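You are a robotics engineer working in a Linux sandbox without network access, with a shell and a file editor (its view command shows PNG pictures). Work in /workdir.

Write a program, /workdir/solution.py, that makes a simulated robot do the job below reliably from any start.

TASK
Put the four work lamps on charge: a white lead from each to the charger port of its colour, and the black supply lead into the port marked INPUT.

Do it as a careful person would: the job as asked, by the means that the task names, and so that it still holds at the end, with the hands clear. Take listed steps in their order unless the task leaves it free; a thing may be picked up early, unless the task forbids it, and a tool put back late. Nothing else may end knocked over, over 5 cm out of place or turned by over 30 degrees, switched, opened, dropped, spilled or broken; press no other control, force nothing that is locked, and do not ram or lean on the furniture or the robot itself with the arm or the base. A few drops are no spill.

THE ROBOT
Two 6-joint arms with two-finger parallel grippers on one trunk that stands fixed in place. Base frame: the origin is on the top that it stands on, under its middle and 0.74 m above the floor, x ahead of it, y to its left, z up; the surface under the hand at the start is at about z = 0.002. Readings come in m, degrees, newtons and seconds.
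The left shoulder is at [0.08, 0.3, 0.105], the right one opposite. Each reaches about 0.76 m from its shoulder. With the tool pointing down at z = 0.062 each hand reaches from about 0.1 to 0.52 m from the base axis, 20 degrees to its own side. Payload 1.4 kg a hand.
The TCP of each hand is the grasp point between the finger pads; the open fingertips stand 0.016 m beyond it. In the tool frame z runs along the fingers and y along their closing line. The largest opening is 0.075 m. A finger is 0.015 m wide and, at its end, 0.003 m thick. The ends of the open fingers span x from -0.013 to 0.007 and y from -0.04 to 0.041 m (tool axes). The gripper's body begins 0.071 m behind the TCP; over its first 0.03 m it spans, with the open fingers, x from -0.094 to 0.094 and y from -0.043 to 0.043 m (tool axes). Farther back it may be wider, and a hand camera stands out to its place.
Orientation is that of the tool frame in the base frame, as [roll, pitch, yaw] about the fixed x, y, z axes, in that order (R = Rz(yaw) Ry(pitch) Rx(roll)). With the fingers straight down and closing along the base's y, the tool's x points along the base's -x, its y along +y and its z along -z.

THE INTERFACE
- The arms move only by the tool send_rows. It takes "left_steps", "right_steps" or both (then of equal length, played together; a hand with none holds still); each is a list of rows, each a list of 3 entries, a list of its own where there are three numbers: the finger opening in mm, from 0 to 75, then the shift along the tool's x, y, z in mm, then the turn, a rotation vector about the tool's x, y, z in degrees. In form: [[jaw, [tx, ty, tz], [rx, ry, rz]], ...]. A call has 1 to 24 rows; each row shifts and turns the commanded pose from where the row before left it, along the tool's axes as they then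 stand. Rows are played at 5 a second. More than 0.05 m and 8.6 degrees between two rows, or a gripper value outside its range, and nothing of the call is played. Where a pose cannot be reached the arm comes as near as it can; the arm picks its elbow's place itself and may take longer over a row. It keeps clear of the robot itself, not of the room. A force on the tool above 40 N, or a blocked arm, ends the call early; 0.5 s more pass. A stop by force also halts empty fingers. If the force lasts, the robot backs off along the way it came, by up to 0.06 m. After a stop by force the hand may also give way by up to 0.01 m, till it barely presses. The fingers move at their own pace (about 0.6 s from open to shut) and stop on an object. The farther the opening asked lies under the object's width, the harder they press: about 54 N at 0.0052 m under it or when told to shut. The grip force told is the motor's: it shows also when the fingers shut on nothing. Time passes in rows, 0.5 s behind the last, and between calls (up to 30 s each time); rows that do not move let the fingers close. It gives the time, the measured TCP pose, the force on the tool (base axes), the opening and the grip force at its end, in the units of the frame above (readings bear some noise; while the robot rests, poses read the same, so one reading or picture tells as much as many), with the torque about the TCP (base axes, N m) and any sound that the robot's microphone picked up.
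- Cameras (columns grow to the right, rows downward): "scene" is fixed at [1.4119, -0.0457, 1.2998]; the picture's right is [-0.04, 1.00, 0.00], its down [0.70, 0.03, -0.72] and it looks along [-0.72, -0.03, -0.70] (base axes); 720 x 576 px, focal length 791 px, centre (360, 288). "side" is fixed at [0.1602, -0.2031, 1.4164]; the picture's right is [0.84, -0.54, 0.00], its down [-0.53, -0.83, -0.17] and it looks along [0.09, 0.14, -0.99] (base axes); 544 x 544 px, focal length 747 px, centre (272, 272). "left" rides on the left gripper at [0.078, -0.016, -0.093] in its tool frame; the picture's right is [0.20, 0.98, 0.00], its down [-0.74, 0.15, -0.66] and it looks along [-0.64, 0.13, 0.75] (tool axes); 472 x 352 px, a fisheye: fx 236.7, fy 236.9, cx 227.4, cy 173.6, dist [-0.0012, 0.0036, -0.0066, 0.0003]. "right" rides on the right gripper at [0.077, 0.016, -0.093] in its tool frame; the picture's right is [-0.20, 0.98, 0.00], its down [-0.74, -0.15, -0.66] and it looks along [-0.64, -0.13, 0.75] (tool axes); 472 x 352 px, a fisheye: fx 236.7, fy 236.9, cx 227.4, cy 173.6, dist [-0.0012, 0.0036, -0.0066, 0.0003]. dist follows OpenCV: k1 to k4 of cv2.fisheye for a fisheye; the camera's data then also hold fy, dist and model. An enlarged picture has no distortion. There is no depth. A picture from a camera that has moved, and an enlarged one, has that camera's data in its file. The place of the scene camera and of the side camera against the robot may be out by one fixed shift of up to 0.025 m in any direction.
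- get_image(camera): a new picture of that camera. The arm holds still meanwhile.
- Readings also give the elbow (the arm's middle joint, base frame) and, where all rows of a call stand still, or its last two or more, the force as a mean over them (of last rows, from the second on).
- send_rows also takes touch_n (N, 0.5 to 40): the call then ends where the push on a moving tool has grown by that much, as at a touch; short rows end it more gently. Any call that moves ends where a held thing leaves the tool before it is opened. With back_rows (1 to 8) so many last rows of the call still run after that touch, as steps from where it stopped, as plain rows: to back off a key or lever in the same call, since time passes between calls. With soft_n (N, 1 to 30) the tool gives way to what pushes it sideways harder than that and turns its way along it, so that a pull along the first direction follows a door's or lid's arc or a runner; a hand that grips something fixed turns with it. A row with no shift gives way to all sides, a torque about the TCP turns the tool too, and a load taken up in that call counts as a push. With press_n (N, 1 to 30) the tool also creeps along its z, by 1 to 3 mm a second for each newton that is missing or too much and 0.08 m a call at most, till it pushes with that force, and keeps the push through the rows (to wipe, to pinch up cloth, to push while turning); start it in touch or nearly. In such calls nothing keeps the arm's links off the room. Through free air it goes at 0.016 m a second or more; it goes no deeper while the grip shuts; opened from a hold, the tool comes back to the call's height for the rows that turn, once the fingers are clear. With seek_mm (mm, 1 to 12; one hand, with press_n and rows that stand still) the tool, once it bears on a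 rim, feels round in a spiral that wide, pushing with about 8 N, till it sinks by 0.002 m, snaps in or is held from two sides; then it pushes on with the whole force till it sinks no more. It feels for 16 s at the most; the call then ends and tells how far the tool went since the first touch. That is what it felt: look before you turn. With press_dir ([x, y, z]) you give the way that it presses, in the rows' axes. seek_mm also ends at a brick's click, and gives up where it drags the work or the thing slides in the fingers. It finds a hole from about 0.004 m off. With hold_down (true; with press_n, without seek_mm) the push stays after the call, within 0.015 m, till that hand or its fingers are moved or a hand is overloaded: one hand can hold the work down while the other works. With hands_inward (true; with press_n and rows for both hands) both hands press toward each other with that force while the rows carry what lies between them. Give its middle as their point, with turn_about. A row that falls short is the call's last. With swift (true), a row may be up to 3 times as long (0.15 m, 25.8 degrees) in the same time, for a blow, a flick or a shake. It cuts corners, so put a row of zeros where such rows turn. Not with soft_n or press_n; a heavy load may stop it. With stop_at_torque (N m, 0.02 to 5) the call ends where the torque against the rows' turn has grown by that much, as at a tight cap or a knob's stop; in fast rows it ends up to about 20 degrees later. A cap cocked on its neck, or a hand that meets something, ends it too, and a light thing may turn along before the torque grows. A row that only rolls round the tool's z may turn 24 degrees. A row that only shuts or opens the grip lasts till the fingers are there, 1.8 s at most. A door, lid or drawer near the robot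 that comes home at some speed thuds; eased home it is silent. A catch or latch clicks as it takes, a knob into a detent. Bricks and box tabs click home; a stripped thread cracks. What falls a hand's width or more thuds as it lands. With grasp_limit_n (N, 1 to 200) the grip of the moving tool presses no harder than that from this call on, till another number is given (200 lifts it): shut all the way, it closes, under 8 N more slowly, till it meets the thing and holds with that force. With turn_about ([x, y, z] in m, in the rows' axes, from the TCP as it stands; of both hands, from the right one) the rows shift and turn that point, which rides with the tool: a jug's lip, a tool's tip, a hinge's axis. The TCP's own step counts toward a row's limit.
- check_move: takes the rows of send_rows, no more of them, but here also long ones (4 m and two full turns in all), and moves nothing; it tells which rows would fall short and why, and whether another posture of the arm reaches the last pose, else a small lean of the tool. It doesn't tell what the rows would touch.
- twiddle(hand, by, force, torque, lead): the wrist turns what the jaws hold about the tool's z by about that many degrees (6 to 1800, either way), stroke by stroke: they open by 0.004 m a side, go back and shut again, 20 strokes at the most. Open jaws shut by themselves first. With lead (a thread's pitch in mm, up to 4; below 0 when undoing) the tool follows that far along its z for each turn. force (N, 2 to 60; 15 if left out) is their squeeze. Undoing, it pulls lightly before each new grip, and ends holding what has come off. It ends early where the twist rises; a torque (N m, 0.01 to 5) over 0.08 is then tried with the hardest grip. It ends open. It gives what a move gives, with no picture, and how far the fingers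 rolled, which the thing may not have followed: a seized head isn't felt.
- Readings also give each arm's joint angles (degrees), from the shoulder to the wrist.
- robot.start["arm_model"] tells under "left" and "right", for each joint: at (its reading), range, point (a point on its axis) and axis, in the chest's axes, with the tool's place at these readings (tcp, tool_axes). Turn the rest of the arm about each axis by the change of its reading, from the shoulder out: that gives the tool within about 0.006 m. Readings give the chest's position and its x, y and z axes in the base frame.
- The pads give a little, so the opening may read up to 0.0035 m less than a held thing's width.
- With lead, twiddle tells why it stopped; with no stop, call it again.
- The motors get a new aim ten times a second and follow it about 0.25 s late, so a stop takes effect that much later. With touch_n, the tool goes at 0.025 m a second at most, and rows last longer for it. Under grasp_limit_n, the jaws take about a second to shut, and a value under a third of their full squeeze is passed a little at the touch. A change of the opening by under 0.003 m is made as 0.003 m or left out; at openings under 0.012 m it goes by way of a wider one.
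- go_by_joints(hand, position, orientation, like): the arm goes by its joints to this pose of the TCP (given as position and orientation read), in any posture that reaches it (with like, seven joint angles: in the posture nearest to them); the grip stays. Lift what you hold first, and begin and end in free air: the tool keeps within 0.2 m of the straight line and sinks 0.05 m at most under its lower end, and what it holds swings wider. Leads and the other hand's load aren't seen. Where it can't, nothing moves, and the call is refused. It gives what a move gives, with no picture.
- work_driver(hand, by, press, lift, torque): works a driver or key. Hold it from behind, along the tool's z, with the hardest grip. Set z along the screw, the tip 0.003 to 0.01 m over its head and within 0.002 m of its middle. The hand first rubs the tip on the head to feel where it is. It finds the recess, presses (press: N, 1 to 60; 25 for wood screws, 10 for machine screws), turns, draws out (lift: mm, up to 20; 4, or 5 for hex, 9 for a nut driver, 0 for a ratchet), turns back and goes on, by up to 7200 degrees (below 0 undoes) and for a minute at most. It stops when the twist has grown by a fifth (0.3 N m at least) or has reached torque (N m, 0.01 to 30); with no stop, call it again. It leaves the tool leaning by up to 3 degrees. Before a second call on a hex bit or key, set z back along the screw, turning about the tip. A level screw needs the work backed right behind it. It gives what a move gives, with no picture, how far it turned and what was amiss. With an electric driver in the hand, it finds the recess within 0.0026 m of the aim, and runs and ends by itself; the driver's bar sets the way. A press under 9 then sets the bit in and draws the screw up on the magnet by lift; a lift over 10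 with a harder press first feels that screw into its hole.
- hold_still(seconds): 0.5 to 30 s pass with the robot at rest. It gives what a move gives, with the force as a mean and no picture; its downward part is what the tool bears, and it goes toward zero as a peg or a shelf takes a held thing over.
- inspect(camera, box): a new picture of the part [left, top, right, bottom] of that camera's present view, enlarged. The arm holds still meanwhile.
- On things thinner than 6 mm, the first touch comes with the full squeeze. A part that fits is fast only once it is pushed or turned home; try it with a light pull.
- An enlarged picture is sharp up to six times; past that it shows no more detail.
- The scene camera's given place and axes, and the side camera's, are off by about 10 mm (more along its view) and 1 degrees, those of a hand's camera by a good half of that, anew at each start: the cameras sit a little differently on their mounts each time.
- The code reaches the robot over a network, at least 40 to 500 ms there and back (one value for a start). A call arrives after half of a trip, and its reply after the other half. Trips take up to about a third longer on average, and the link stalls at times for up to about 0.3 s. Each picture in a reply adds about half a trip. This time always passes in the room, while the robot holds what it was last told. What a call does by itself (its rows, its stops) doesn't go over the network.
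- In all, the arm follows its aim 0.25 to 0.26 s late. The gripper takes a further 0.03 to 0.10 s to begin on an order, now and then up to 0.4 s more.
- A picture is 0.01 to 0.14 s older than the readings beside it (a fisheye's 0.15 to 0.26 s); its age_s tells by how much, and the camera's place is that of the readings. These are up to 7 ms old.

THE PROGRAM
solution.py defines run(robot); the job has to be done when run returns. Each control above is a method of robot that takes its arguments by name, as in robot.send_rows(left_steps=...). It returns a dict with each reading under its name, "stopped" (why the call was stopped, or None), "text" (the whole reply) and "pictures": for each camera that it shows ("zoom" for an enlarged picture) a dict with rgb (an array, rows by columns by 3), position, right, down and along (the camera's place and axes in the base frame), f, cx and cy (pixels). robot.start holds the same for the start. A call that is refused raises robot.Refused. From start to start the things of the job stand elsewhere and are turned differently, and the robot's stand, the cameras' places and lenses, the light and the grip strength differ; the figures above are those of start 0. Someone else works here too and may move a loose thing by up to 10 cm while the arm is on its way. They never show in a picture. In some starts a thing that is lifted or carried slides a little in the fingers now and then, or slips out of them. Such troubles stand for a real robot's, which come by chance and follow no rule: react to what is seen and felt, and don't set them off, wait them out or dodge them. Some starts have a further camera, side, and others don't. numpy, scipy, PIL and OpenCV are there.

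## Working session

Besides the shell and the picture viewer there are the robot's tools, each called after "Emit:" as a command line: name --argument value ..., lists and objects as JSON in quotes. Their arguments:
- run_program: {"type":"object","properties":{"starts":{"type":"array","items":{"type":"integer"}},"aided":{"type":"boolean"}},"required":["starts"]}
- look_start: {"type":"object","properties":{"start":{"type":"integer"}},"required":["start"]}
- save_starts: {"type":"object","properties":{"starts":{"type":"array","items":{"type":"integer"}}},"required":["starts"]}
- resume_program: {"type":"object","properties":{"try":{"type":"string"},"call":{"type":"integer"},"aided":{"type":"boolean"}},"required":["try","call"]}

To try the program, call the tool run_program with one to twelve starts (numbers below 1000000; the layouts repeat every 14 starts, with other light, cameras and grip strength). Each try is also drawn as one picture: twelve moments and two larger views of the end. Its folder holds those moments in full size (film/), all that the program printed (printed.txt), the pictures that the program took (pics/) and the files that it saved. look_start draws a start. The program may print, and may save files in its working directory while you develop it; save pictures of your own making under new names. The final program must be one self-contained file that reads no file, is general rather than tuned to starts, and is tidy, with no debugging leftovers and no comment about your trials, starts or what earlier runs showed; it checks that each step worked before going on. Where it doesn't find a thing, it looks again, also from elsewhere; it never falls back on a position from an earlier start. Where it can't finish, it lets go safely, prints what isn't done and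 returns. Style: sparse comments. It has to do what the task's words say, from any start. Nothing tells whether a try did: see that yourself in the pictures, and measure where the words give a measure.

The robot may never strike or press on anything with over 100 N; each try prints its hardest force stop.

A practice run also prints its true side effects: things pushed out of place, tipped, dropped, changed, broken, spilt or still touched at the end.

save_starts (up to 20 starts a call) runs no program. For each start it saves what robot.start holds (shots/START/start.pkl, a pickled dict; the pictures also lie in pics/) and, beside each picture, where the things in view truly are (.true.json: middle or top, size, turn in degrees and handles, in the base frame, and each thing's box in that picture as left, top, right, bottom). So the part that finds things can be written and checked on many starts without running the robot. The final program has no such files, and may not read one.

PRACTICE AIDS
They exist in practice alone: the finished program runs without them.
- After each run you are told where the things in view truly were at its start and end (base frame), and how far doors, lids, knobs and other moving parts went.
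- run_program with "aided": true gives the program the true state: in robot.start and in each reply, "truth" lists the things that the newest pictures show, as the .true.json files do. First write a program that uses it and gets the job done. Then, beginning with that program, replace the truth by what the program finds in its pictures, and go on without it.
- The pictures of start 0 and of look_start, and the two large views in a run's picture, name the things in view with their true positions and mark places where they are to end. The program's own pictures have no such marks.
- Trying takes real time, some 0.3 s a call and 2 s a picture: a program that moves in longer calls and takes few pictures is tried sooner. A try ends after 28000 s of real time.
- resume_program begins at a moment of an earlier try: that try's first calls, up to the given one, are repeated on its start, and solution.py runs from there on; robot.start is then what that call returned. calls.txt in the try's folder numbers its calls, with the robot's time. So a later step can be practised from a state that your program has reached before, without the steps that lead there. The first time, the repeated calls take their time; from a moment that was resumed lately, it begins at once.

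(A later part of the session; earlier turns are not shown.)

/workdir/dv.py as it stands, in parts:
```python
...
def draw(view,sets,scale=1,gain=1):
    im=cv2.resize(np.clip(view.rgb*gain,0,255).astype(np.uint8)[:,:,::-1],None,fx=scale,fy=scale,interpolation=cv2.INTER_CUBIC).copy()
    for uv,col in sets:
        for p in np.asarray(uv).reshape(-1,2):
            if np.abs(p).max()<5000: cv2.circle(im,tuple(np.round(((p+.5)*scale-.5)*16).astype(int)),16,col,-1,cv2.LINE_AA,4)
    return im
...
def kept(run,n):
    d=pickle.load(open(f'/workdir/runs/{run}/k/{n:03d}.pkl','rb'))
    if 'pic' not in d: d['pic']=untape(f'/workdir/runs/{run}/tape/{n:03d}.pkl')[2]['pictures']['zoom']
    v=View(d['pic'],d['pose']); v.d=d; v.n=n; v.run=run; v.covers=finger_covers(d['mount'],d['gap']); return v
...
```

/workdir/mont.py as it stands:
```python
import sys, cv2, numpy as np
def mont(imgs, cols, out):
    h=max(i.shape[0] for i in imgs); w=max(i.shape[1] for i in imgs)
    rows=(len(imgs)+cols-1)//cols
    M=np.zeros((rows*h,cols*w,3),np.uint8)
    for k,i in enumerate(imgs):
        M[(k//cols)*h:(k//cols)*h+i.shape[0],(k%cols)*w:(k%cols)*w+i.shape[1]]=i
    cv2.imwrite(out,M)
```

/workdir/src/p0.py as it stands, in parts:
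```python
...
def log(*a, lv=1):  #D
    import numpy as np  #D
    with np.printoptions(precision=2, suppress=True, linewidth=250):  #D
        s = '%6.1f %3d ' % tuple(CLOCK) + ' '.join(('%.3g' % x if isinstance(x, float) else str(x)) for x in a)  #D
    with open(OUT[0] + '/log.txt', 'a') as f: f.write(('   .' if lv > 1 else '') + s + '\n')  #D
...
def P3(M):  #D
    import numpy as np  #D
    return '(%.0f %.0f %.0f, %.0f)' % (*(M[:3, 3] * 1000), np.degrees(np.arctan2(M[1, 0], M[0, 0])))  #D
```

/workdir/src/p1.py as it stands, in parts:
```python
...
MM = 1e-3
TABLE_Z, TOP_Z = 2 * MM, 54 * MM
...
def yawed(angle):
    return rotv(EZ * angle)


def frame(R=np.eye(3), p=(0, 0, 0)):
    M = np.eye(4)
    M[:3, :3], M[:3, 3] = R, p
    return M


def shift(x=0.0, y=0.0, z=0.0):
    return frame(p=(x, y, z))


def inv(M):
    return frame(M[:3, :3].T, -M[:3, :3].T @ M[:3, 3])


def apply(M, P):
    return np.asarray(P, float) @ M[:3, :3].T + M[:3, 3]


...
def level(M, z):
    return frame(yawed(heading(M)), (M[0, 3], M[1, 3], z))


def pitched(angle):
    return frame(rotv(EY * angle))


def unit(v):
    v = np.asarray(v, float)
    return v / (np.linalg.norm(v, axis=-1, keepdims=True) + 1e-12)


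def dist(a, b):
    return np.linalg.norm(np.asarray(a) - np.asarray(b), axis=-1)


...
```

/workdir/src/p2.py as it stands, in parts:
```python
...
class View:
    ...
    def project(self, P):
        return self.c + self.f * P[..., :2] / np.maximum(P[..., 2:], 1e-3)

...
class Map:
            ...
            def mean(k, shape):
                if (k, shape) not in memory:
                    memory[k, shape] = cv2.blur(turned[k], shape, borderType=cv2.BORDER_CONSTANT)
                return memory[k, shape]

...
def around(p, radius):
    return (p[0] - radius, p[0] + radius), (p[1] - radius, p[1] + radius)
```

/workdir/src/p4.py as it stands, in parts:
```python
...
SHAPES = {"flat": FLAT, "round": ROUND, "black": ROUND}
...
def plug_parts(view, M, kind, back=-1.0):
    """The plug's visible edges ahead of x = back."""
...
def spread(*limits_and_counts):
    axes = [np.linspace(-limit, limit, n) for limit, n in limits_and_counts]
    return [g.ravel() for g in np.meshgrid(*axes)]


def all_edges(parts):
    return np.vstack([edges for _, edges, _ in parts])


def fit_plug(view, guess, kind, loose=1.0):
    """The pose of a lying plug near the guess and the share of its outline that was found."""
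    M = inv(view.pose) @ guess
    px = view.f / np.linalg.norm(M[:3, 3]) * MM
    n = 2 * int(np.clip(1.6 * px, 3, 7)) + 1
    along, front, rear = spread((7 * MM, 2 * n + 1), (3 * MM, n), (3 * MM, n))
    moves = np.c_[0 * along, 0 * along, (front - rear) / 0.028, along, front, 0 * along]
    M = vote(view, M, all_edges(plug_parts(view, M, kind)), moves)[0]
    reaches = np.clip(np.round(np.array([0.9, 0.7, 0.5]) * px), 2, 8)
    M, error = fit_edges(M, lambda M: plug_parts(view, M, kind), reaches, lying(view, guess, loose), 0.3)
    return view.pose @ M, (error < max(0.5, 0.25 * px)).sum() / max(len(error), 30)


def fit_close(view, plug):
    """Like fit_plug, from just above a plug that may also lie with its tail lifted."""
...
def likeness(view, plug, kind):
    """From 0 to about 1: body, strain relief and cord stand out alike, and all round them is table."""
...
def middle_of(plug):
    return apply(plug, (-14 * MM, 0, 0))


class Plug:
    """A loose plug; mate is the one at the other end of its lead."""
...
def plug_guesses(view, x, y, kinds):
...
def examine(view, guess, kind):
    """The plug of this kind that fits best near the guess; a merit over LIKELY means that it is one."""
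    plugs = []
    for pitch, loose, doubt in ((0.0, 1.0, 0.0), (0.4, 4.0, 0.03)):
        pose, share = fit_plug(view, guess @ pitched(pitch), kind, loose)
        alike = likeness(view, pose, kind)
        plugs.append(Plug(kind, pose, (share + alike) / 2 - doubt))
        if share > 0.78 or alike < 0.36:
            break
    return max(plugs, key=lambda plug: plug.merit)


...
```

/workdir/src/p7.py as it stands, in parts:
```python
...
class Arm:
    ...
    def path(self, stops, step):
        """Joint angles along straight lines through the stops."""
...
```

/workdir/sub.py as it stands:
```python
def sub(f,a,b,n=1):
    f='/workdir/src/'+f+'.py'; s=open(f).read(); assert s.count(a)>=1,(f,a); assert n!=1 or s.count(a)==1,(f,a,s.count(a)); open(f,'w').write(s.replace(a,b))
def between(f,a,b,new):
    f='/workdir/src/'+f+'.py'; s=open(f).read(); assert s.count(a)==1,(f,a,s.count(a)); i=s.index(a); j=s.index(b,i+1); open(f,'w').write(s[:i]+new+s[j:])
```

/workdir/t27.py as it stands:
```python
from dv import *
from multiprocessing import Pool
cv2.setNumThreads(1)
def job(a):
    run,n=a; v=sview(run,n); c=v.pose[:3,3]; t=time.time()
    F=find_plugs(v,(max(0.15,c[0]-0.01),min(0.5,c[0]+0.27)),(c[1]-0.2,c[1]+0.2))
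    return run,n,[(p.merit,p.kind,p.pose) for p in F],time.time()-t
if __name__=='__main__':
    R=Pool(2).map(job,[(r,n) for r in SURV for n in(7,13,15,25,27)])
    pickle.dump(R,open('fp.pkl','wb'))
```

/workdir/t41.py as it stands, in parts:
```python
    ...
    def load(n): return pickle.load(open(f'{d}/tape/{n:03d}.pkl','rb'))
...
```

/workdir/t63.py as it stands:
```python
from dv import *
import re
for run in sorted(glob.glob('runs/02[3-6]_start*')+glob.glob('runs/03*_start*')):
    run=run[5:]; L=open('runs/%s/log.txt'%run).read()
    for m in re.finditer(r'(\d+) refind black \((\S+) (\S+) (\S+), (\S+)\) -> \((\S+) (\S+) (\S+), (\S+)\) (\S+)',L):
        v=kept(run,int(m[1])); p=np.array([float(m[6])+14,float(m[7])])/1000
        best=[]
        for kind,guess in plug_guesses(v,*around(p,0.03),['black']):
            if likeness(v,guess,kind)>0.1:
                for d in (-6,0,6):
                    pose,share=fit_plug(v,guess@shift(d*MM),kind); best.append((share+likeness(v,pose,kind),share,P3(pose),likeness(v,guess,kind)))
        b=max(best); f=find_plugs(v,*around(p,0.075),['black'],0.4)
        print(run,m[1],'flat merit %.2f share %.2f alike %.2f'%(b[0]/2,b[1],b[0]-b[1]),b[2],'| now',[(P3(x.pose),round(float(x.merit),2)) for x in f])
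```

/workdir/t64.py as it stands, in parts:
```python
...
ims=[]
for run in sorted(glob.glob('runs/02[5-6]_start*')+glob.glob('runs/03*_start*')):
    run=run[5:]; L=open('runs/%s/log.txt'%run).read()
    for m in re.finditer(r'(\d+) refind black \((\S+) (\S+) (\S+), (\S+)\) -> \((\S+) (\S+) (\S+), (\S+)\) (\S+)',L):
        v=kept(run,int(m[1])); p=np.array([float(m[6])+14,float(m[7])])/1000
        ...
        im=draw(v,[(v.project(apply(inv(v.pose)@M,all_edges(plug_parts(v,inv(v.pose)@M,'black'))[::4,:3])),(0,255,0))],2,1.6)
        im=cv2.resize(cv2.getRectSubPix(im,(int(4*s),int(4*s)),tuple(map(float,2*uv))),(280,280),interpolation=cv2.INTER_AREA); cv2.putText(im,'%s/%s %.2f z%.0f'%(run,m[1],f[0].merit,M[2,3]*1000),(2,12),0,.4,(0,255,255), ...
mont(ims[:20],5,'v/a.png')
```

View /workdir/v/a.png

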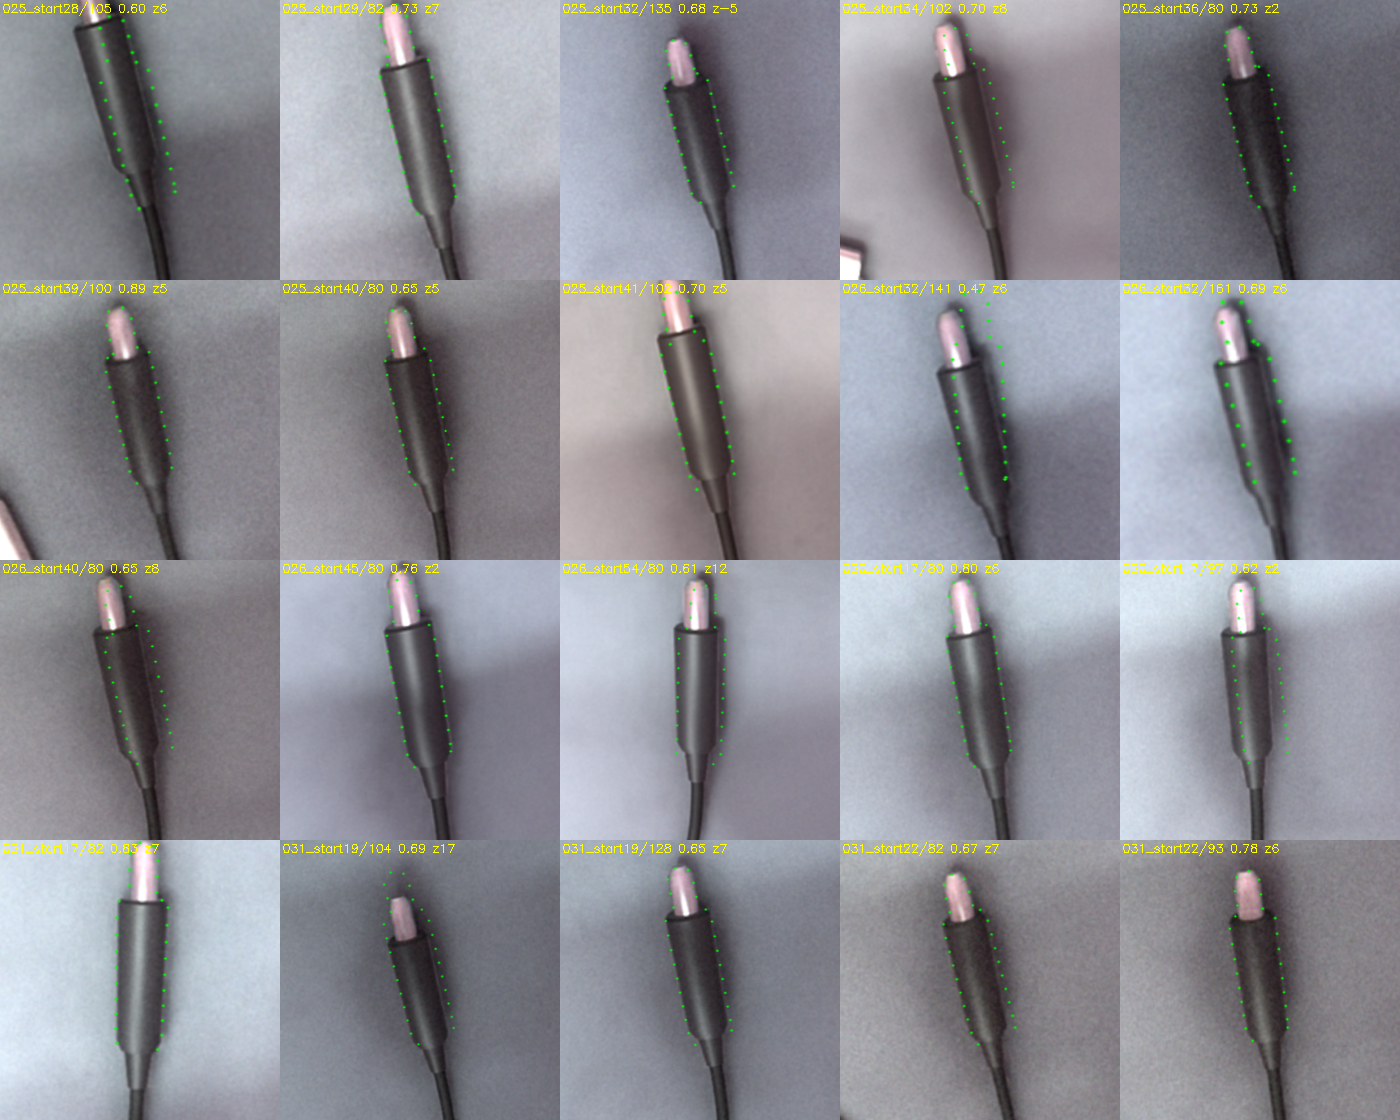

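```bash
cd /workdir && cat > t65.py <<'EOF'
from dv import *
import re
ims=[]
for run in sorted(glob.glob('runs/02[5-6]_start*')+glob.glob('runs/03*_start*')):
    run=run[5:]; L=open('runs/%s/log.txt'%run).read()
    for m in re.finditer(r'(\d+) refind black \((\S+) (\S+) (\S+), (\S+)\) -> \((\S+) (\S+) (\S+), (\S+)\) (\S+)',L):
        v=kept(run,int(m[1])); p=np.array([float(m[6])+14,float(m[7])])/1000
        best=[]
        for kind,guess in plug_guesses(v,*around(p,0.03),['black']):
            if likeness(v,guess,kind)>0.1:
                for d in (-6,0,6):
                  for dy in (-3,0,3):
                   for dz in (0,-6,6):
                    ray=unit(guess[:3,3]-v.pose[:3,3]); g=shift(*(ray*dz*MM/ray[2]))@guess
                    pose,share=fit_plug(v,g@shift(d*MM,dy*MM),kind); best.append((share+likeness(v,pose,kind),share,pose,(d,dy,dz)))
        b=max(best,key=lambda b:b[0]); b0=max([b for b in best if b[3][2]==0],key=lambda b:b[0])
        print(run,m[1],'merit %.2f share %.2f'%(b[0]/2,b[1]),P3(b[2]),b[3],'| z0: merit %.2f share %.2f'%(b0[0]/2,b0[1]),P3(b0[2]),b0[3])
        M=b[2]; P=apply(inv(v.pose),middle_of(M)); uv=v.project(P); s=v.f/np.linalg.norm(P)*0.035
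        im=draw(v,[(v.project(apply(inv(v.pose)@M,all_edges(plug_parts(v,inv(v.pose)@M,'black'))[::4,:3])),(0,255,0))],2,1.6)
        im=cv2.resize(cv2.getRectSubPix(im,(int(4*s),int(4*s)),tuple(map(float,2*uv))),(280,280),interpolation=cv2.INTER_AREA); cv2.putText(im,'%s/%s %.2f z%.0f'%(run,m[1],b[0]/2,M[2,3]*1000),(2,12),0,.4,(0,255,255),1); ims.append(im)
mont(ims[:20],5,'v/a.png')
EOF
time python t65.py; grep -h -A3 "refind black" runs/031_start*/log.txt | grep -v "   \." | head -30;  grep -h "hold black" runs/0[23]*/log.txt | tail -30
```

```text
025_start28 105 merit 0.62 share 0.65 (306 -78 -1, -178) (0, 0, -6) | z0: merit 0.61 share 0.63 (305 -77 5, -178) (6, 0, 0)
025_start29 82 merit 0.74 share 0.79 (307 -139 9, -180) (6, 0, 6) | z0: merit 0.73 share 0.79 (307 -139 7, -180) (0, 0, 0)
025_start32 135 merit 0.72 share 0.86 (287 -174 -1, 174) (-6, 3, -6) | z0: merit 0.67 share 0.70 (284 -172 5, 174) (0, 3, 0)
025_start34 102 merit 0.76 share 0.84 (300 -141 10, -172) (0, 3, 6) | z0: merit 0.75 share 0.86 (301 -141 5, -172) (-6, 3, 0)
025_start36 80 merit 0.66 share 0.47 (280 -92 8, -179) (6, 0, 0) | z0: merit 0.66 share 0.47 (280 -92 8, -179) (6, 0, 0)
025_start39 100 merit 0.90 share 0.90 (271 -133 5, 170) (-6, -3, 0) | z0: merit 0.90 share 0.90 (271 -133 5, 170) (-6, -3, 0)
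025_start40 80 merit 0.78 share 0.92 (266 -96 6, -176) (-6, 3, 0) | z0: merit 0.78 share 0.92 (266 -96 6, -176) (-6, 3, 0)
025_start41 102 merit 0.70 share 0.71 (278 -99 5, 178) (0, 0, 0) | z0: merit 0.70 share 0.71 (278 -99 5, 178) (0, 0, 0)
026_start32 141 merit 0.51 share 0.32 (281 -166 12, 161) (6, 0, 6) | z0: merit 0.47 share 0.24 (282 -167 6, 162) (6, 0, 0)
026_start32 161 merit 0.67 share 0.56 (290 -168 8, 176) (0, -3, 0) | z0: merit 0.67 share 0.56 (290 -168 8, 176) (0, -3, 0)
026_start40 80 merit 0.77 share 0.86 (265 -95 9, -176) (0, 3, 6) | z0: merit 0.75 share 0.83 (266 -96 7, -176) (0, 3, 0)
026_start45 80 merit 0.79 share 0.84 (318 -79 -2, 177) (6, 0, -6) | z0: merit 0.76 share 0.76 (317 -79 2, 177) (0, 0, 0)
026_start54 80 merit 0.62 share 0.51 (271 -92 16, -177) (-6, -3, 6) | z0: merit 0.61 share 0.52 (273 -93 8, -179) (-6, -3, 0)
030_start17 80 merit 0.80 share 0.82 (315 -80 6, 177) (0, 0, 0) | z0: merit 0.80 share 0.82 (315 -80 6, 177) (0, 0, 0)
030_start17 97 merit 0.73 share 0.69 (290 -92 6, 173) (0, 3, 0) | z0: merit 0.73 share 0.69 (290 -92 6, 173) (0, 3, 0)
031_start17 82 merit 0.83 share 0.83 (314 -78 7, 177) (0, 0, 0) | z0: merit 0.83 share 0.83 (314 -78 7, 177) (0, 0, 0)
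031_start19 104 merit 0.75 share 0.88 (281 -74 6, 176) (0, 3, 0) | z0: merit 0.75 share 0.88 (281 -74 6, 176) (0, 3, 0)
031_start19 128 merit 0.79 share 0.84 (289 -73 6, 177) (0, 3, 0) | z0: merit 0.79 share 0.84 (289 -73 6, 177) (0, 3, 0)
031_start22 82 merit 0.63 share 0.44 (285 -93 5, 179) (0, 0, 0) | z0: merit 0.63 share 0.44 (285 -93 5, 179) (0, 0, 0)
031_start22 93 merit 0.79 share 0.91 (284 -90 8, 173) (0, 3, 6) | z0: merit 0.78 share 0.90 (285 -90 6, 173) (0, -3, 0)
031_start40 80 merit 0.78 share 0.90 (265 -95 10, -176) (6, 3, 6) | z0: merit 0.77 share 0.89 (265 -96 7, -176) (0, 3, 0)
 194.2  82 refind black (311 -90 4, -169) -> (314 -78 7, 178) 0.829
 198.1  84 hover [ 0.06 -1.72 -0.25 17.48 -1.74 30.17] 6.36 0.902 1.37
--
 228.4 104 refind black (278 -79 7, 175) -> (282 -74 2, -179) 0.669
 231.8 106 hover [ 0.07  4.92  3.53 18.8   1.96 28.86] 7.85 0.791 7.75
--
 266.6 128 refind black (293 -72 7, 180) -> (290 -73 5, 179) 0.666
 270.7 130 hover [ 0.1  10.98  2.99 17.32  4.15 24.13] 10.7 0.959 1.07
--
 173.9  82 refind black (285 -95 7, 173) -> (278 -90 18, 177) 0.696
 177.1  84 hover [ -5.94 -11.53  -1.88  18.2   -0.19  35.02] 14.5 0.674 23.2
--
 190.3  93 refind black (280 -90 15, 178) -> (285 -90 6, 173) 0.784
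 192.9  95 hover [-0.64 -0.74 -0.3  16.43  0.5  27.97] 6.09 0.902 0.549
--
 156.6  80 refind black (263 -96 7, -176) -> (267 -94 6, -174) 0.679
 159.7  82 hover [ 0.17 -1.59  0.92 17.99  0.03 30.69] 7.49 0.904 1.07
 192.3  93 hold black [-0.06 -0.4  -0.29 -2.31 -0.03  0.02] 0.823 8.4
 218.6 106 hold black [-0.02  0.67 -0.21 -0.78 -0.08 -0.58] 0.914 8.5
 226.1 113 hold black [-0.08  0.8  -0.19 -0.81 -0.04 -0.6 ] 0.877 8.5
 163.8  86 hold black [-0.02  1.38 -0.1   0.72 -0.05 -0.18] 0.954 8.7
 170.8  93 hold black [-0.01  1.16 -0.17  0.75 -0.05 -0.11] 0.816 8.7
 250.5 114 hold black [ 0.05  1.01  0.07 -0.14 -0.01 -0.64] 0.914 8.7
 258.0 120 hold black [ 0.1   1.07  0.03 -0.21 -0.   -0.77] 0.827 8.7
 356.0 172 hold black [ 0.26  0.15 -0.15 -1.71  0.06 -0.77] 0.937 8.5
 361.1 176 hold black [ 0.2   0.17 -0.02 -1.7   0.02 -0.7 ] 0.848 8.5
 164.2  89 hold black [-0.04  0.62 -0.09  0.42 -0.06  0.42] 0.929 8.7
 169.3  94 hold black [-0.01  0.61 -0.08  0.37 -0.02  0.29] 0.929 8.7
 179.9  90 hold black [ 0.07  0.03 -0.02 -0.51  0.06 -0.25] 0.916 8.5
 185.7  95 hold black [ 0.08 -0.08 -0.09 -0.51  0.08 -0.28] 0.904 8.5
 172.3  88 hold black [-0.04 -0.01  0.02  0.43 -0.02  0.12] 0.929 8.6
 177.5  93 hold black [ 0.04  0.05  0.04  0.34  0.   -0.03] 0.94 8.6
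 356.0 172 hold black [ 0.26  0.15 -0.15 -1.71  0.06 -0.77] 0.937 8.5
 361.1 176 hold black [ 0.2   0.17 -0.02 -1.7   0.02 -0.7 ] 0.848 8.5
 200.3  88 hold black [0.11 0.66 0.05 1.45 0.03 0.05] 0.954 8.5
 231.8 107 hold black [ 0.22  0.04  0.   -0.08  0.06 -0.1 ] 0.89 8.5
 239.1 112 hold black [ 0.19  0.15  0.02 -0.07  0.02  0.03] 0.902 8.5
 212.7  92 hold black [ 0.36  0.71 -0.04 -0.78  0.03 -0.02] 0.951 8.5
 220.7  97 hold black [ 0.37  0.52 -0.08 -0.72  0.04  0.01] 0.915 8.5
 243.6 112 hold black [-0.9  -7.93 -0.05  4.01  0.01 -0.81] 0.966 8.4
 250.1 117 hold black [-0.89 -8.13  0.02  4.11 -0.07 -0.66] 0.977 8.4
 286.1 138 hold black [-0.28  0.51  0.06  0.14 -0.06 -0.05] 0.939 8.4
 292.3 143 hold black [-0.31  0.47  0.05  0.14 -0.07 -0.07] 0.976 8.4
 202.2 101 hold black [-0.34 -1.19  0.1   0.71 -0.   -0.48] 0.94 8.6
 207.8 106 hold black [-0.4  -1.34  0.02  0.76 -0.01 -0.42] 0.976 8.6
 168.8  88 hold black [ 0.31  0.35 -0.08  0.69 -0.02  0.27] 0.941 8.7
 173.9  93 hold black [ 0.3   0.43 -0.    0.64 -0.02  0.19] 0.941 8.7
real	1m1.286s
user	1m1.396s
sys	0m1.144s
```

View /workdir/v/a.png

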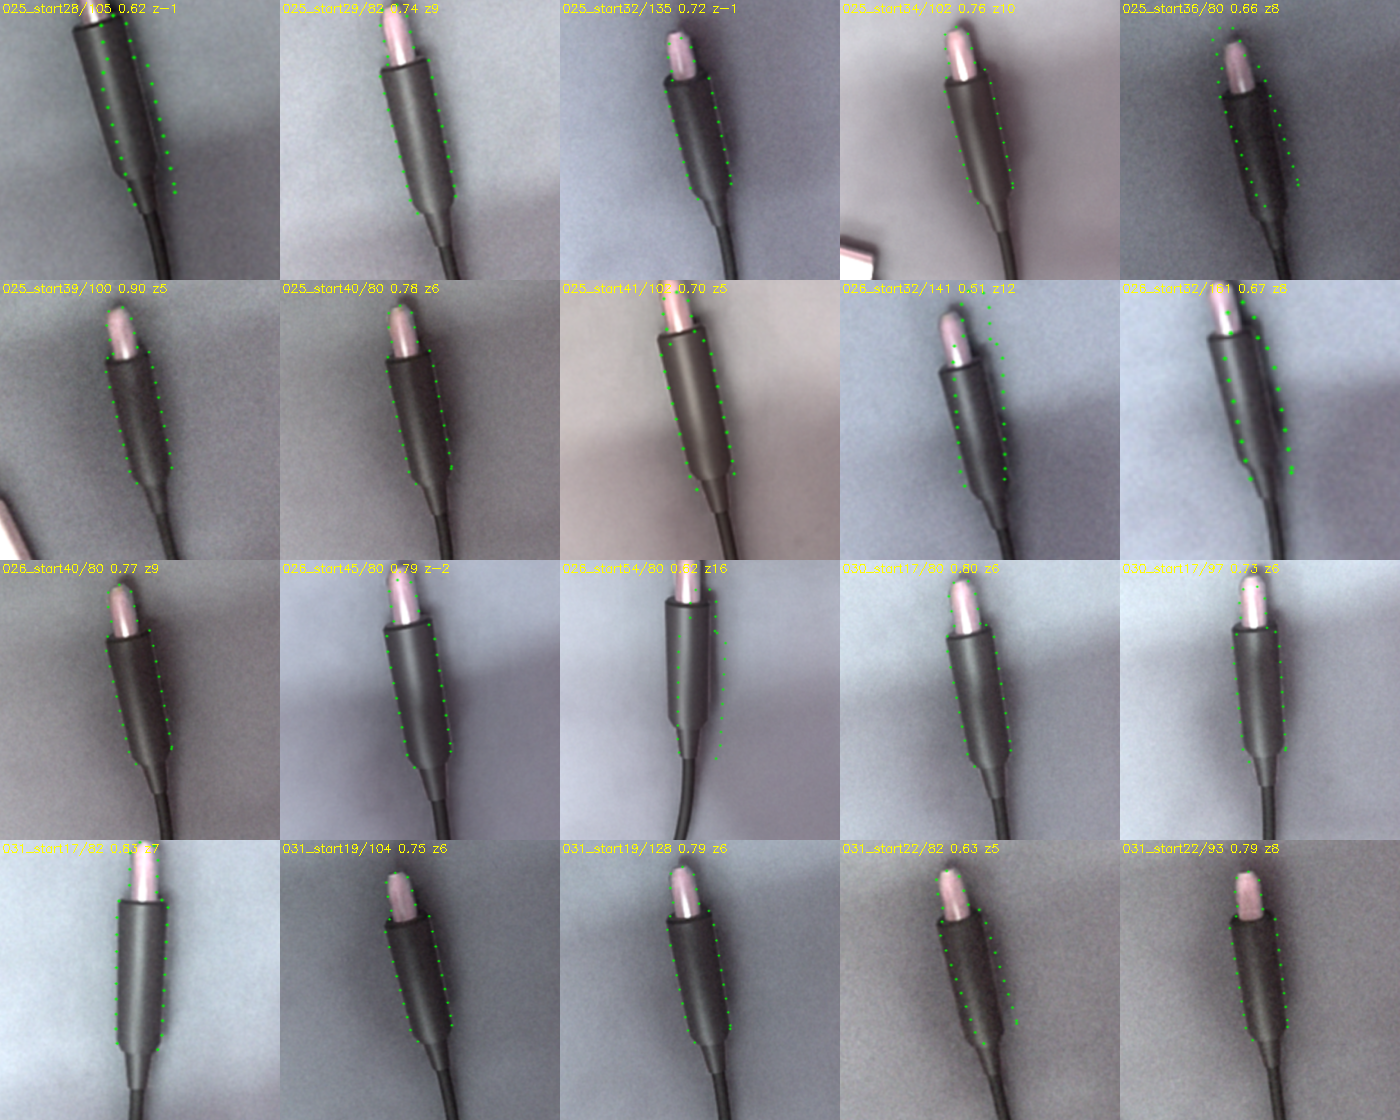

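```bash
cd /workdir && cat > t66.py <<'EOF'
from dv import *
import re
ims=[]
for run,n,p in (('025_start28',105,(319,-77)),('025_start36',80,(294,-92)),('026_start32',141,(296,-170)),('026_start32',161,(299,-168)),('026_start54',80,(281,-95)),('031_start22',82,(299,-93)),('025_start41',102,(292,-99))):
        v=kept(run,n); p=np.array(p)/1000
        best=[]
        for kind,guess in plug_guesses(v,*around(p,0.03),['black']):
            al=likeness(v,guess,kind)
            if al>0.1:
                print('   guess',P3(guess),round(al,2))
                for d in (-6,0,6):
                  for dy in (-6,-3,0,3,6):
                    pose,share=fit_plug(v,guess@shift(d*MM,dy*MM),kind); best.append((share,likeness(v,pose,kind),pose,(d,dy)))
        best.sort(key=lambda b:-b[0])
        for b in best[:3]: print(run,n,'share %.2f alike %.2f'%(b[0],b[1]),P3(b[2]),b[3])
        b=best[0]
        M=b[2]; P=apply(inv(v.pose),middle_of(M)); uv=v.project(P); s=v.f/np.linalg.norm(P)*0.035
        im=draw(v,[(v.project(apply(inv(v.pose)@M,all_edges(plug_parts(v,inv(v.pose)@M,'black'))[::4,:3])),(0,255,0))],2,1.6)
        im=cv2.resize(cv2.getRectSubPix(im,(int(4*s),int(4*s)),tuple(map(float,2*uv))),(280,280),interpolation=cv2.INTER_AREA); cv2.putText(im,'%s/%s %.2f z%.0f'%(run,n,b[0],M[2,3]*1000),(2,12),0,.4,(0,255,255),1); ims.append(im)
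mont(ims[:20],4,'v/a.png')
EOF
time python t66.py
```

```text
   guess (309 -75 7, 170) 0.47
   guess (337 -79 7, -10) 0.21
   guess (293 -73 7, 160) 0.61
025_start28 105 share 0.64 alike 0.15 (331 -77 6, -1) (0, 0)
025_start28 105 share 0.63 alike 0.59 (305 -77 5, -178) (6, 0)
025_start28 105 share 0.61 alike 0.56 (307 -78 4, -178) (-6, 0)
   guess (280 -94 7, -170) 0.7
025_start36 80 share 0.45 alike 0.85 (280 -92 8, -179) (6, 0)
025_start36 80 share 0.44 alike 0.82 (284 -92 6, 180) (-6, 0)
025_start36 80 share 0.42 alike 0.82 (284 -92 6, 180) (0, 0)
   guess (281 -164 7, 150) 0.49
026_start32 141 share 0.33 alike 0.38 (293 -167 7, 153) (-6, -6)
026_start32 141 share 0.30 alike 0.46 (291 -170 7, 162) (-6, -3)
026_start32 141 share 0.26 alike 0.00 (282 -172 7, 155) (0, 6)
   guess (288 -166 7, 170) 0.77
026_start32 161 share 0.67 alike 0.80 (287 -169 5, 177) (-6, 3)
026_start32 161 share 0.62 alike 0.79 (285 -169 5, 180) (0, 3)
026_start32 161 share 0.62 alike 0.79 (285 -169 5, 179) (6, 3)
   guess (266 -91 7, 170) 0.65
026_start54 80 share 0.51 alike 0.70 (273 -93 8, -179) (-6, -3)
026_start54 80 share 0.51 alike 0.70 (272 -93 7, -179) (0, -3)
026_start54 80 share 0.42 alike 0.73 (267 -95 5, -180) (0, 0)
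   guess (279 -94 7, -170) 0.68
031_start22 82 share 0.43 alike 0.50 (292 -95 6, -175) (-6, 6)
031_start22 82 share 0.39 alike 0.88 (284 -92 10, 177) (-6, 3)
031_start22 82 share 0.39 alike 0.71 (284 -92 9, -177) (0, 0)
   guess (313 -97 7, 10) 0.16
   guess (286 -101 7, -170) 0.6
025_start41 102 share 0.81 alike 0.00 (302 -100 7, -1) (-6, 3)
025_start41 102 share 0.66 alike 0.71 (279 -99 6, 179) (6, 0)
025_start41 102 share 0.64 alike 0.71 (279 -99 6, 179) (0, 0)
real	0m14.657s
user	0m14.629s
sys	0m0.290s
```

```bash
cd /workdir && cp -r src old/src_c8 && python - <<'EOF'
from sub import *
sub('p4','''def fit_plug(view, guess, kind, loose=1.0):
    """The pose of a lying plug near the guess and the share of its outline that was found."""
    M = inv(view.pose) @ guess
    px = view.f / np.linalg.norm(M[:3, 3]) * MM
    n = 2 * int(np.clip(1.6 * px, 3, 7)) + 1
    along, front, rear = spread((7 * MM, 2 * n + 1), (3 * MM, n), (3 * MM, n))
''','''def fit_plug(view, guess, kind, loose=1.0, wide=False):
    """The pose of a lying plug near the guess and the share of its outline that was found."""
    M = inv(view.pose) @ guess
    px = view.f / np.linalg.norm(M[:3, 3]) * MM
    n = 2 * int(np.clip(1.6 * px, 3, 7)) + 1
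    sideways = (7.5 * MM, 2 * n + 3) if wide else (3 * MM, n)
    along, front, rear = spread((7 * MM, n if wide else 2 * n + 1), sideways, sideways)
''')
EOF
cat > t67.py <<'EOF'
from dv import *
import re
ims=[]
for run in sorted(glob.glob('runs/02[5-6]_start*')+glob.glob('runs/03*_start*')):
    run=run[5:]; L=open('runs/%s/log.txt'%run).read()
    for m in re.finditer(r'(\d+) refind black \((\S+) (\S+) (\S+), (\S+)\) -> \((\S+) (\S+) (\S+), (\S+)\) (\S+)',L):
        v=kept(run,int(m[1])); p=np.array([float(m[6])+14,float(m[7])])/1000
        best=[]; t=time.time()
        for kind,guess in plug_guesses(v,*around(p,0.03),['black']):
            if likeness(v,guess,kind)>0.1:
                along = max((-11, -6, 0, 6, 11), key=lambda d: likeness(v, guess @ shift(d * MM), kind))
                for d in {0,along}:
                    pose,share=fit_plug(v,guess@shift(d*MM),kind,1.0,True); best.append((share+likeness(v,pose,kind),share,pose,d))
        b=max(best,key=lambda b:b[0])
        print(run,m[1],'merit %.2f share %.2f'%(b[0]/2,b[1]),P3(b[2]),b[3],round(time.time()-t,2),len(best))
        M=b[2]; P=apply(inv(v.pose),middle_of(M)); uv=v.project(P); s=v.f/np.linalg.norm(P)*0.035
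        im=draw(v,[(v.project(apply(inv(v.pose)@M,all_edges(plug_parts(v,inv(v.pose)@M,'black'))[::4,:3])),(0,255,0))],2,1.6)
        im=cv2.resize(cv2.getRectSubPix(im,(int(4*s),int(4*s)),tuple(map(float,2*uv))),(220,220),interpolation=cv2.INTER_AREA); cv2.putText(im,'%s/%s %.2f z%.0f'%(run,m[1],b[0]/2,M[2,3]*1000),(2,12),0,.4,(0,255,255),1); ims.append(im)
mont(ims[:21],7,'v/a.png')
EOF
time python t67.py
```

```text
025_start28 105 merit 0.70 share 0.79 (297 -81 4, -178) 11 1.07 6
025_start29 82 merit 0.74 share 0.80 (307 -139 7, -180) 0 0.43 3
025_start32 135 merit 0.74 share 0.85 (283 -172 7, 174) 0 0.32 1
025_start34 102 merit 0.74 share 0.84 (301 -141 6, -172) 0 0.38 1
025_start36 80 merit 0.78 share 0.72 (282 -92 8, 173) 0 0.42 2
025_start39 100 merit 0.88 share 0.87 (272 -133 5, 170) 0 0.27 1
025_start40 80 merit 0.77 share 0.91 (266 -96 7, -176) 0 0.55 2
025_start41 102 merit 0.71 share 0.79 (276 -99 4, 178) 6 0.71 4
026_start32 141 merit 0.67 share 0.56 (284 -170 10, 174) 0 0.42 2
026_start32 161 merit 0.71 share 0.59 (286 -169 7, 180) 0 0.38 2
026_start40 80 merit 0.74 share 0.82 (265 -96 7, -176) 0 0.34 1
026_start45 80 merit 0.79 share 0.83 (315 -79 6, 177) 0 0.57 2
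026_start54 80 merit 0.80 share 0.89 (266 -96 7, -176) 6 0.55 2
030_start17 80 merit 0.80 share 0.82 (315 -80 6, 177) 0 0.35 1
030_start17 97 merit 0.82 share 0.87 (288 -92 7, 173) 0 0.35 1
031_start17 82 merit 0.83 share 0.83 (314 -78 7, 177) 0 0.41 2
031_start19 104 merit 0.74 share 0.86 (281 -74 6, 176) 0 0.54 2
031_start19 128 merit 0.80 share 0.85 (289 -73 8, 177) 0 0.36 1
031_start22 82 merit 0.82 share 0.86 (284 -93 5, 173) 0 0.36 1
031_start22 93 merit 0.78 share 0.90 (285 -90 6, 173) 0 0.36 1
031_start40 80 merit 0.77 share 0.89 (265 -96 7, -176) 0 0.34 1
real	0m11.178s
user	0m10.951s
sys	0m0.588s
```

```bash
cd /workdir && python - <<'EOF'
from sub import *
sub('p4','''    for pitch, loose, doubt in ((0.0, 1.0, 0.0), (0.4, 4.0, 0.03)):
        pose, share = fit_plug(view, guess @ pitched(pitch), kind, loose)
''','''    for pitch, loose, wide, doubt in ((0.0, 1.0, False, 0.0), (0.0, 1.0, True, 0.0), (0.4, 4.0, False, 0.03)):
        pose, share = fit_plug(view, guess @ pitched(pitch), kind, loose, wide)
''')
EOF
time python t27.py; python t28.py; python t63.py | cut -d'|' -f2 | tail -21
```

```text
good 210 bad 2 miss 1 time 5.050966586385455
flat [0.69 0.73 0.82 0.89 0.97]
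round [0.6  0.66 0.76 0.83 0.92]
black [0.75 0.76 0.77 0.79 0.84]
 now [('(305 -77 6, -178)', 0.62), ('(291 -79 9, -175)', 0.44)]
 now [('(307 -139 7, -180)', 0.73)]
 now [('(283 -172 7, 174)', 0.74)]
 now [('(301 -141 6, -172)', 0.74), ('(398 -120 7, 24)', 0.44)]
 now [('(282 -92 8, 173)', 0.78)]
 now [('(271 -133 5, 170)', 0.89)]
 now [('(266 -96 7, -176)', 0.77)]
 now [('(276 -99 4, 178)', 0.71)]
 now [('(284 -170 10, 174)', 0.67)]
 now [('(285 -169 6, 180)', 0.69)]
 now [('(265 -96 7, -176)', 0.74)]
 now [('(315 -79 6, 177)', 0.79)]
 now [('(266 -96 7, -176)', 0.8)]
 now [('(315 -80 6, 177)', 0.8)]
 now [('(288 -92 7, 173)', 0.82)]
 now [('(314 -78 7, 177)', 0.83)]
 now [('(281 -74 6, 176)', 0.74)]
 now [('(289 -73 8, 177)', 0.8)]
 now [('(284 -93 5, 173)', 0.82)]
 now [('(285 -90 6, 173)', 0.78)]
 now [('(265 -96 7, -176)', 0.77)]
real	3m1.437s
user	5m39.971s
sys	0m1.795s
```

```bash
cd /workdir && cat > t68.py <<'EOF'
from dv import *
import re
from multiprocessing import Pool
cv2.setNumThreads(1)
def new(view, plug):
    fits = []
    flat = level(plug.pose, TABLE_Z + SHAPES[plug.kind].height / 2)
    for guess, wide in itertools.product((plug.pose, flat, level(plug.pose, plug.pose[2, 3]) @ pitched(0.25)), (False, True)):
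        fits.append(fit_plug(view, guess, plug.kind, 4.0, wide))
        if fits[-1][1] > 0.9: break
    return max(fits, key=lambda fit: fit[1])
def job(a):
    run,n,kind,p,old=a; v=kept(run,n); plug=Plug(kind,frame(yawed(np.radians(p[3])),np.array(p[:3])*MM))
    t=time.time(); A=fit_close(v,plug); t1=time.time(); B=new(v,plug)
    return a,A,B,t1-t,time.time()-t1
if __name__=='__main__':
    J=[]
    for run in sorted(glob.glob('runs/02[5-6]_start*')+glob.glob('runs/03*_start*')):
        run=run[5:]; L=''.join(l for l in open('runs/%s/log.txt'%run) if not l.startswith('   .'))
        for m in re.finditer(r'refind (\w+) \(.*?\) -> \((\S+) (\S+) (\S+), (\S+)\) \S+\n(?:.*(?:short|STOPPED|heard).*\n)*\s*\S+ +(\d+) hover (.*)',L):
            if os.path.exists('runs/%s/k/%03d.pkl'%(run,int(m[6]))): J.append((run,int(m[6]),m[1],[float(m[i]) for i in (2,3,4,5)],m[7]))
    R=Pool(2).map(job,J); pickle.dump(R,open('hv.pkl','wb'))
    print(len(R),np.mean([r[3] for r in R]),np.mean([r[4] for r in R]))
    for k in SHAPES: print(k,np.percentile([r[1][1] for r in R if r[0][2]==k],[0,5,25,50]),np.percentile([r[2][1] for r in R if r[0][2]==k],[0,5,25,50]))
    for a,A,B,_,_ in R:
        if dist(middle_of(A[0]),middle_of(B[0]))>0.002 or B[1]<0.75: print(a[:4],P3(A[0]),'%.2f %.0f'%(A[1],np.degrees(-A[0][2,0])),P3(B[0]),'%.2f %.0f'%(B[1],np.degrees(-B[0][2,0])))
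EOF
time python t68.py
```

```text
239 1.0195143023295383 0.6107537576843006
flat [0.25 0.49 0.98 0.99] [0.26 0.5  0.98 0.99]
round [0.19 0.51 0.93 0.95] [0.19 0.51 0.93 0.95]
black [0.68 0.79 0.9  0.93] [0.68 0.89 0.9  0.93]
('025_start28', 107, 'black', [305.0, -77.0, 6.0, -178.0]) (297 -79 7, -176) 0.68 5 (297 -79 7, -176) 0.68 5
('026_start40', 550, 'round', [230.0, 179.0, 8.0, 177.0]) (235 181 10, 168) 0.19 17 (235 181 10, 168) 0.19 17
('026_start40', 565, 'round', [357.0, 169.0, 8.0, -178.0]) (355 171 11, 180) 0.33 12 (355 171 11, 180) 0.33 12
('026_start40', 766, 'round', [232.0, 177.0, 8.0, 180.0]) (235 182 8, -178) 0.21 13 (230 182 8, 173) 0.20 16
('026_start40', 781, 'round', [368.0, 169.0, 8.0, 180.0]) (371 172 9, 177) 0.35 12 (371 172 9, 177) 0.35 12
('030_start17', 342, 'round', [237.0, -267.0, 7.0, 177.0]) (241 -267 8, 178) 0.51 1 (242 -267 8, 180) 0.51 16
('031_start17', 385, 'flat', [278.0, -135.0, 7.0, 153.0]) (280 -144 10, 158) 0.40 -5 (280 -144 11, 158) 0.37 -6
('031_start17', 585, 'flat', [248.0, -156.0, 5.0, 139.0]) (247 -159 6, 138) 0.51 -3 (247 -159 6, 138) 0.51 -3
('031_start17', 857, 'flat', [235.0, -46.0, 7.0, -145.0]) (231 -49 6, -144) 0.42 9 (231 -49 6, -144) 0.42 9
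('031_start19', 106, 'black', [282.0, -74.0, 2.0, -179.0]) (281 -71 9, 176) 0.79 -1 (279 -71 12, 176) 0.89 0
('031_start19', 405, 'flat', [287.0, -230.0, 7.0, 152.0]) (285 -229 12, 152) 0.68 5 (284 -227 14, 150) 0.71 -4
('031_start19', 572, 'flat', [234.0, -150.0, 7.0, -158.0]) (236 -144 10, -162) 0.25 -1 (239 -144 7, -161) 0.28 -3
('031_start19', 818, 'flat', [233.0, -50.0, 6.0, -138.0]) (232 -42 3, -138) 0.27 2 (232 -43 4, -138) 0.26 1
('031_start19', 831, 'flat', [233.0, -46.0, 6.0, -138.0]) (231 -43 7, -138) 0.29 0 (231 -43 6, -138) 0.29 1
('031_start22', 696, 'flat', [234.0, -48.0, 7.0, -136.0]) (230 -45 7, -135) 0.35 -0 (229 -46 6, -134) 0.36 8
('031_start40', 395, 'flat', [287.0, -103.0, 9.0, -151.0]) (285 -98 9, -150) 0.44 16 (287 -97 8, -151) 0.47 12
real	3m19.054s
user	5m58.238s
sys	0m18.776s
```

```bash
cd /workdir && cat > t69.py <<'EOF'
from dv import *
R=pickle.load(open('hv.pkl','rb')); ims=[]
for a,A,B,_,_ in R:
    if B[1]<0.72:
        v=kept(a[0],a[1]); M=B[0]
        im=draw(v,[(v.project(apply(inv(v.pose)@M,all_edges(plug_parts(v,inv(v.pose)@M,a[2]))[::3,:3])),(0,255,0))],1,1.2)
        im=cv2.resize(im,(300,300),interpolation=cv2.INTER_AREA); cv2.putText(im,'%s/%s %.2f'%(a[0],a[1],B[1]),(2,12),0,.45,(0,255,255),1); ims.append(im)
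mont(ims[:15],5,'v/a.png')
EOF
python t69.py
```

```text
(no output)
```

View /workdir/v/a.png

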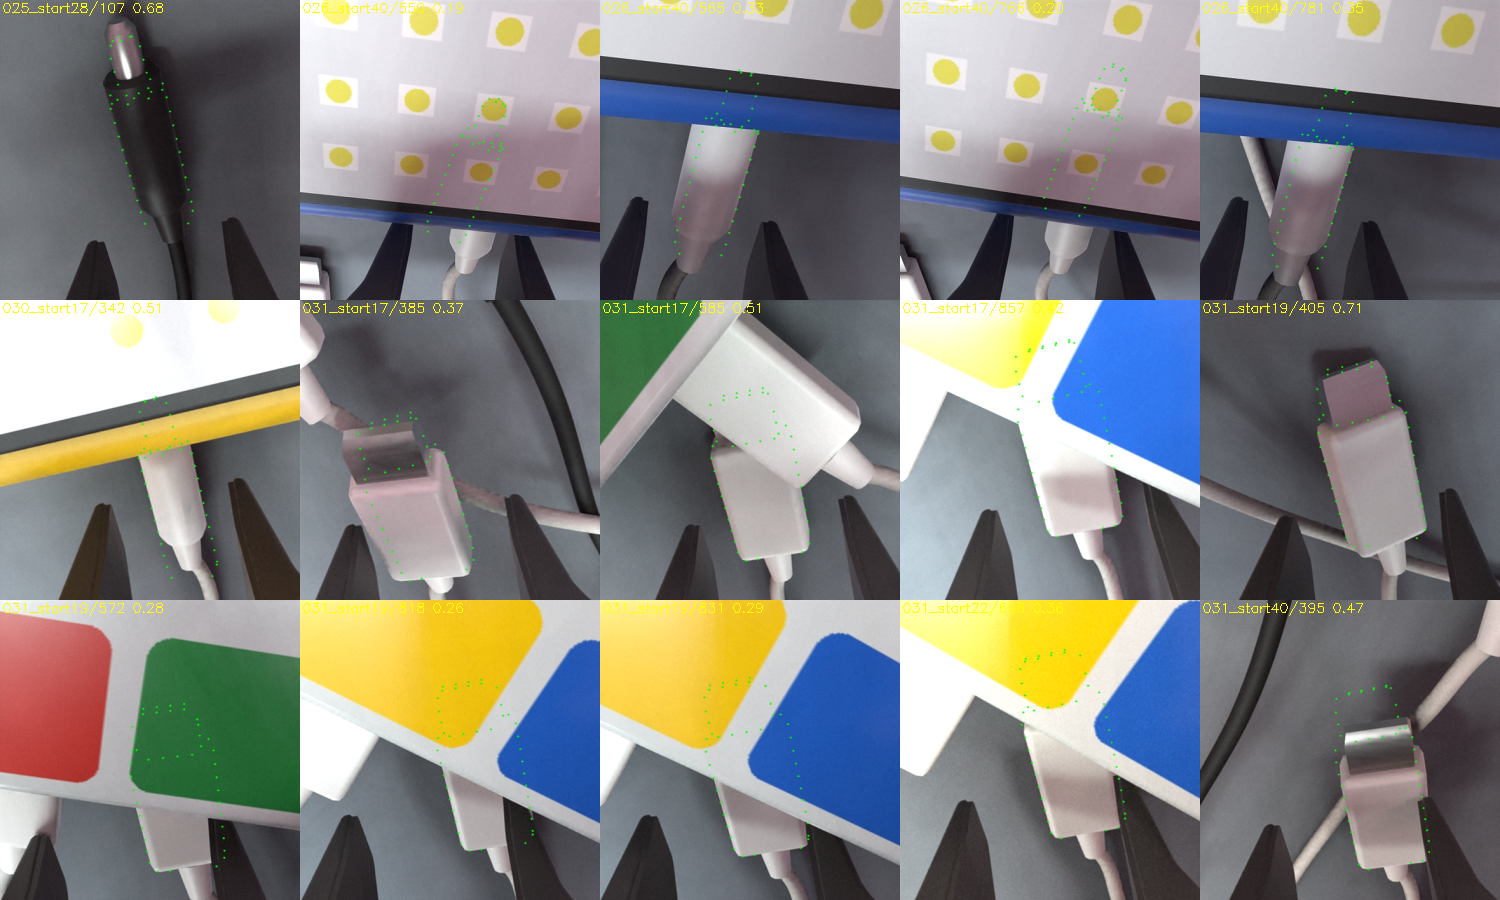

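```bash
cd /workdir && cat > t70.py <<'EOF'
from dv import *
R=pickle.load(open('hv.pkl','rb'))
for a,A,B,_,_ in R:
    if B[1]<0.9 and (a[0],a[1]) in (('031_start17',385),('031_start40',395),('031_start19',405),('025_start28',107),('031_start19',106)):
        v=kept(a[0],a[1]); p=a[3]; pose=frame(yawed(np.radians(p[3])),np.array(p[:3])*MM)
        for pitch in (0,-0.25,-0.45):
          for dx in (0,-5,5):
            g=pose@shift(-28*MM)@pitched(pitch)@shift((28+dx)*MM); M,s=fit_plug(v,g,a[2],4.0,True)
            print(a[:2],pitch,dx,P3(M),'%.2f %.0f'%(s,np.degrees(-M[2,0])))
EOF
python t70.py
```

```text
('025_start28', 107) 0 0 (297 -79 8, -177) 0.63 -1
('025_start28', 107) 0 -5 (303 -78 8, -177) 0.60 -1
('025_start28', 107) 0 5 (294 -79 8, -177) 0.96 -0
('025_start28', 107) -0.25 0 (301 -78 10, -179) 0.60 -12
('025_start28', 107) -0.25 -5 (315 -71 14, 179) 0.42 -16
('025_start28', 107) -0.25 5 (299 -78 10, -179) 0.57 -11
('025_start28', 107) -0.45 0 (311 -76 19, -167) 0.44 -25
('025_start28', 107) -0.45 -5 (314 -77 16, -167) 0.42 -25
('025_start28', 107) -0.45 5 (309 -77 18, -166) 0.44 -25
('031_start17', 385) 0 0 (280 -144 11, 158) 0.37 -6
('031_start17', 385) 0 -5 (282 -145 7, 159) 0.39 -1
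('031_start17', 385) 0 5 (276 -143 3, 160) 0.24 6
('031_start17', 385) -0.25 0 (278 -142 18, 157) 0.45 -14
('031_start17', 385) -0.25 -5 (279 -143 16, 157) 0.44 -13
('031_start17', 385) -0.25 5 (277 -142 15, 158) 0.30 -11
('031_start17', 385) -0.45 0 (278 -142 18, 156) 0.44 -22
('031_start17', 385) -0.45 -5 (278 -142 18, 156) 0.43 -23
('031_start17', 385) -0.45 5 (278 -142 19, 156) 0.45 -23
('031_start19', 106) 0 0 (281 -71 9, 176) 0.85 -1
('031_start19', 106) 0 -5 (282 -72 9, 176) 0.85 -1
('031_start19', 106) 0 5 (277 -71 11, 176) 0.61 -4
('031_start19', 106) -0.25 0 (281 -71 9, 175) 0.75 -9
('031_start19', 106) -0.25 -5 (282 -72 8, 175) 0.73 -9
('031_start19', 106) -0.25 5 (281 -71 9, 175) 0.76 -9
('031_start19', 106) -0.45 0 (281 -70 16, 172) 0.55 -24
('031_start19', 106) -0.45 -5 (283 -71 15, 172) 0.57 -24
('031_start19', 106) -0.45 5 (278 -70 16, 173) 0.55 -23
('031_start19', 405) 0 0 (284 -227 14, 150) 0.71 -4
('031_start19', 405) 0 -5 (284 -227 13, 150) 0.70 -4
('031_start19', 405) 0 5 (284 -227 14, 150) 0.69 -4
('031_start19', 405) -0.25 0 (284 -227 14, 150) 0.71 -6
('031_start19', 405) -0.25 -5 (291 -232 13, 150) 0.44 -14
('031_start19', 405) -0.25 5 (284 -227 14, 150) 0.72 -6
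('031_start19', 405) -0.45 0 (286 -228 23, 149) 0.41 -27
('031_start19', 405) -0.45 -5 (287 -228 23, 149) 0.45 -26
('031_start19', 405) -0.45 5 (286 -228 23, 149) 0.43 -27
('031_start40', 395) 0 0 (285 -98 8, -153) 0.42 1
('031_start40', 395) 0 -5 (290 -94 13, -154) 0.60 -9
('031_start40', 395) 0 5 (284 -98 8, -153) 0.43 1
('031_start40', 395) -0.25 0 (285 -96 23, -155) 0.99 -18
('031_start40', 395) -0.25 -5 (285 -96 23, -155) 0.99 -18
('031_start40', 395) -0.25 5 (283 -97 23, -155) 0.64 -14
('031_start40', 395) -0.45 0 (285 -96 23, -156) 0.88 -26
('031_start40', 395) -0.45 -5 (285 -96 23, -156) 0.87 -25
('031_start40', 395) -0.45 5 (285 -96 23, -156) 0.89 -25
```

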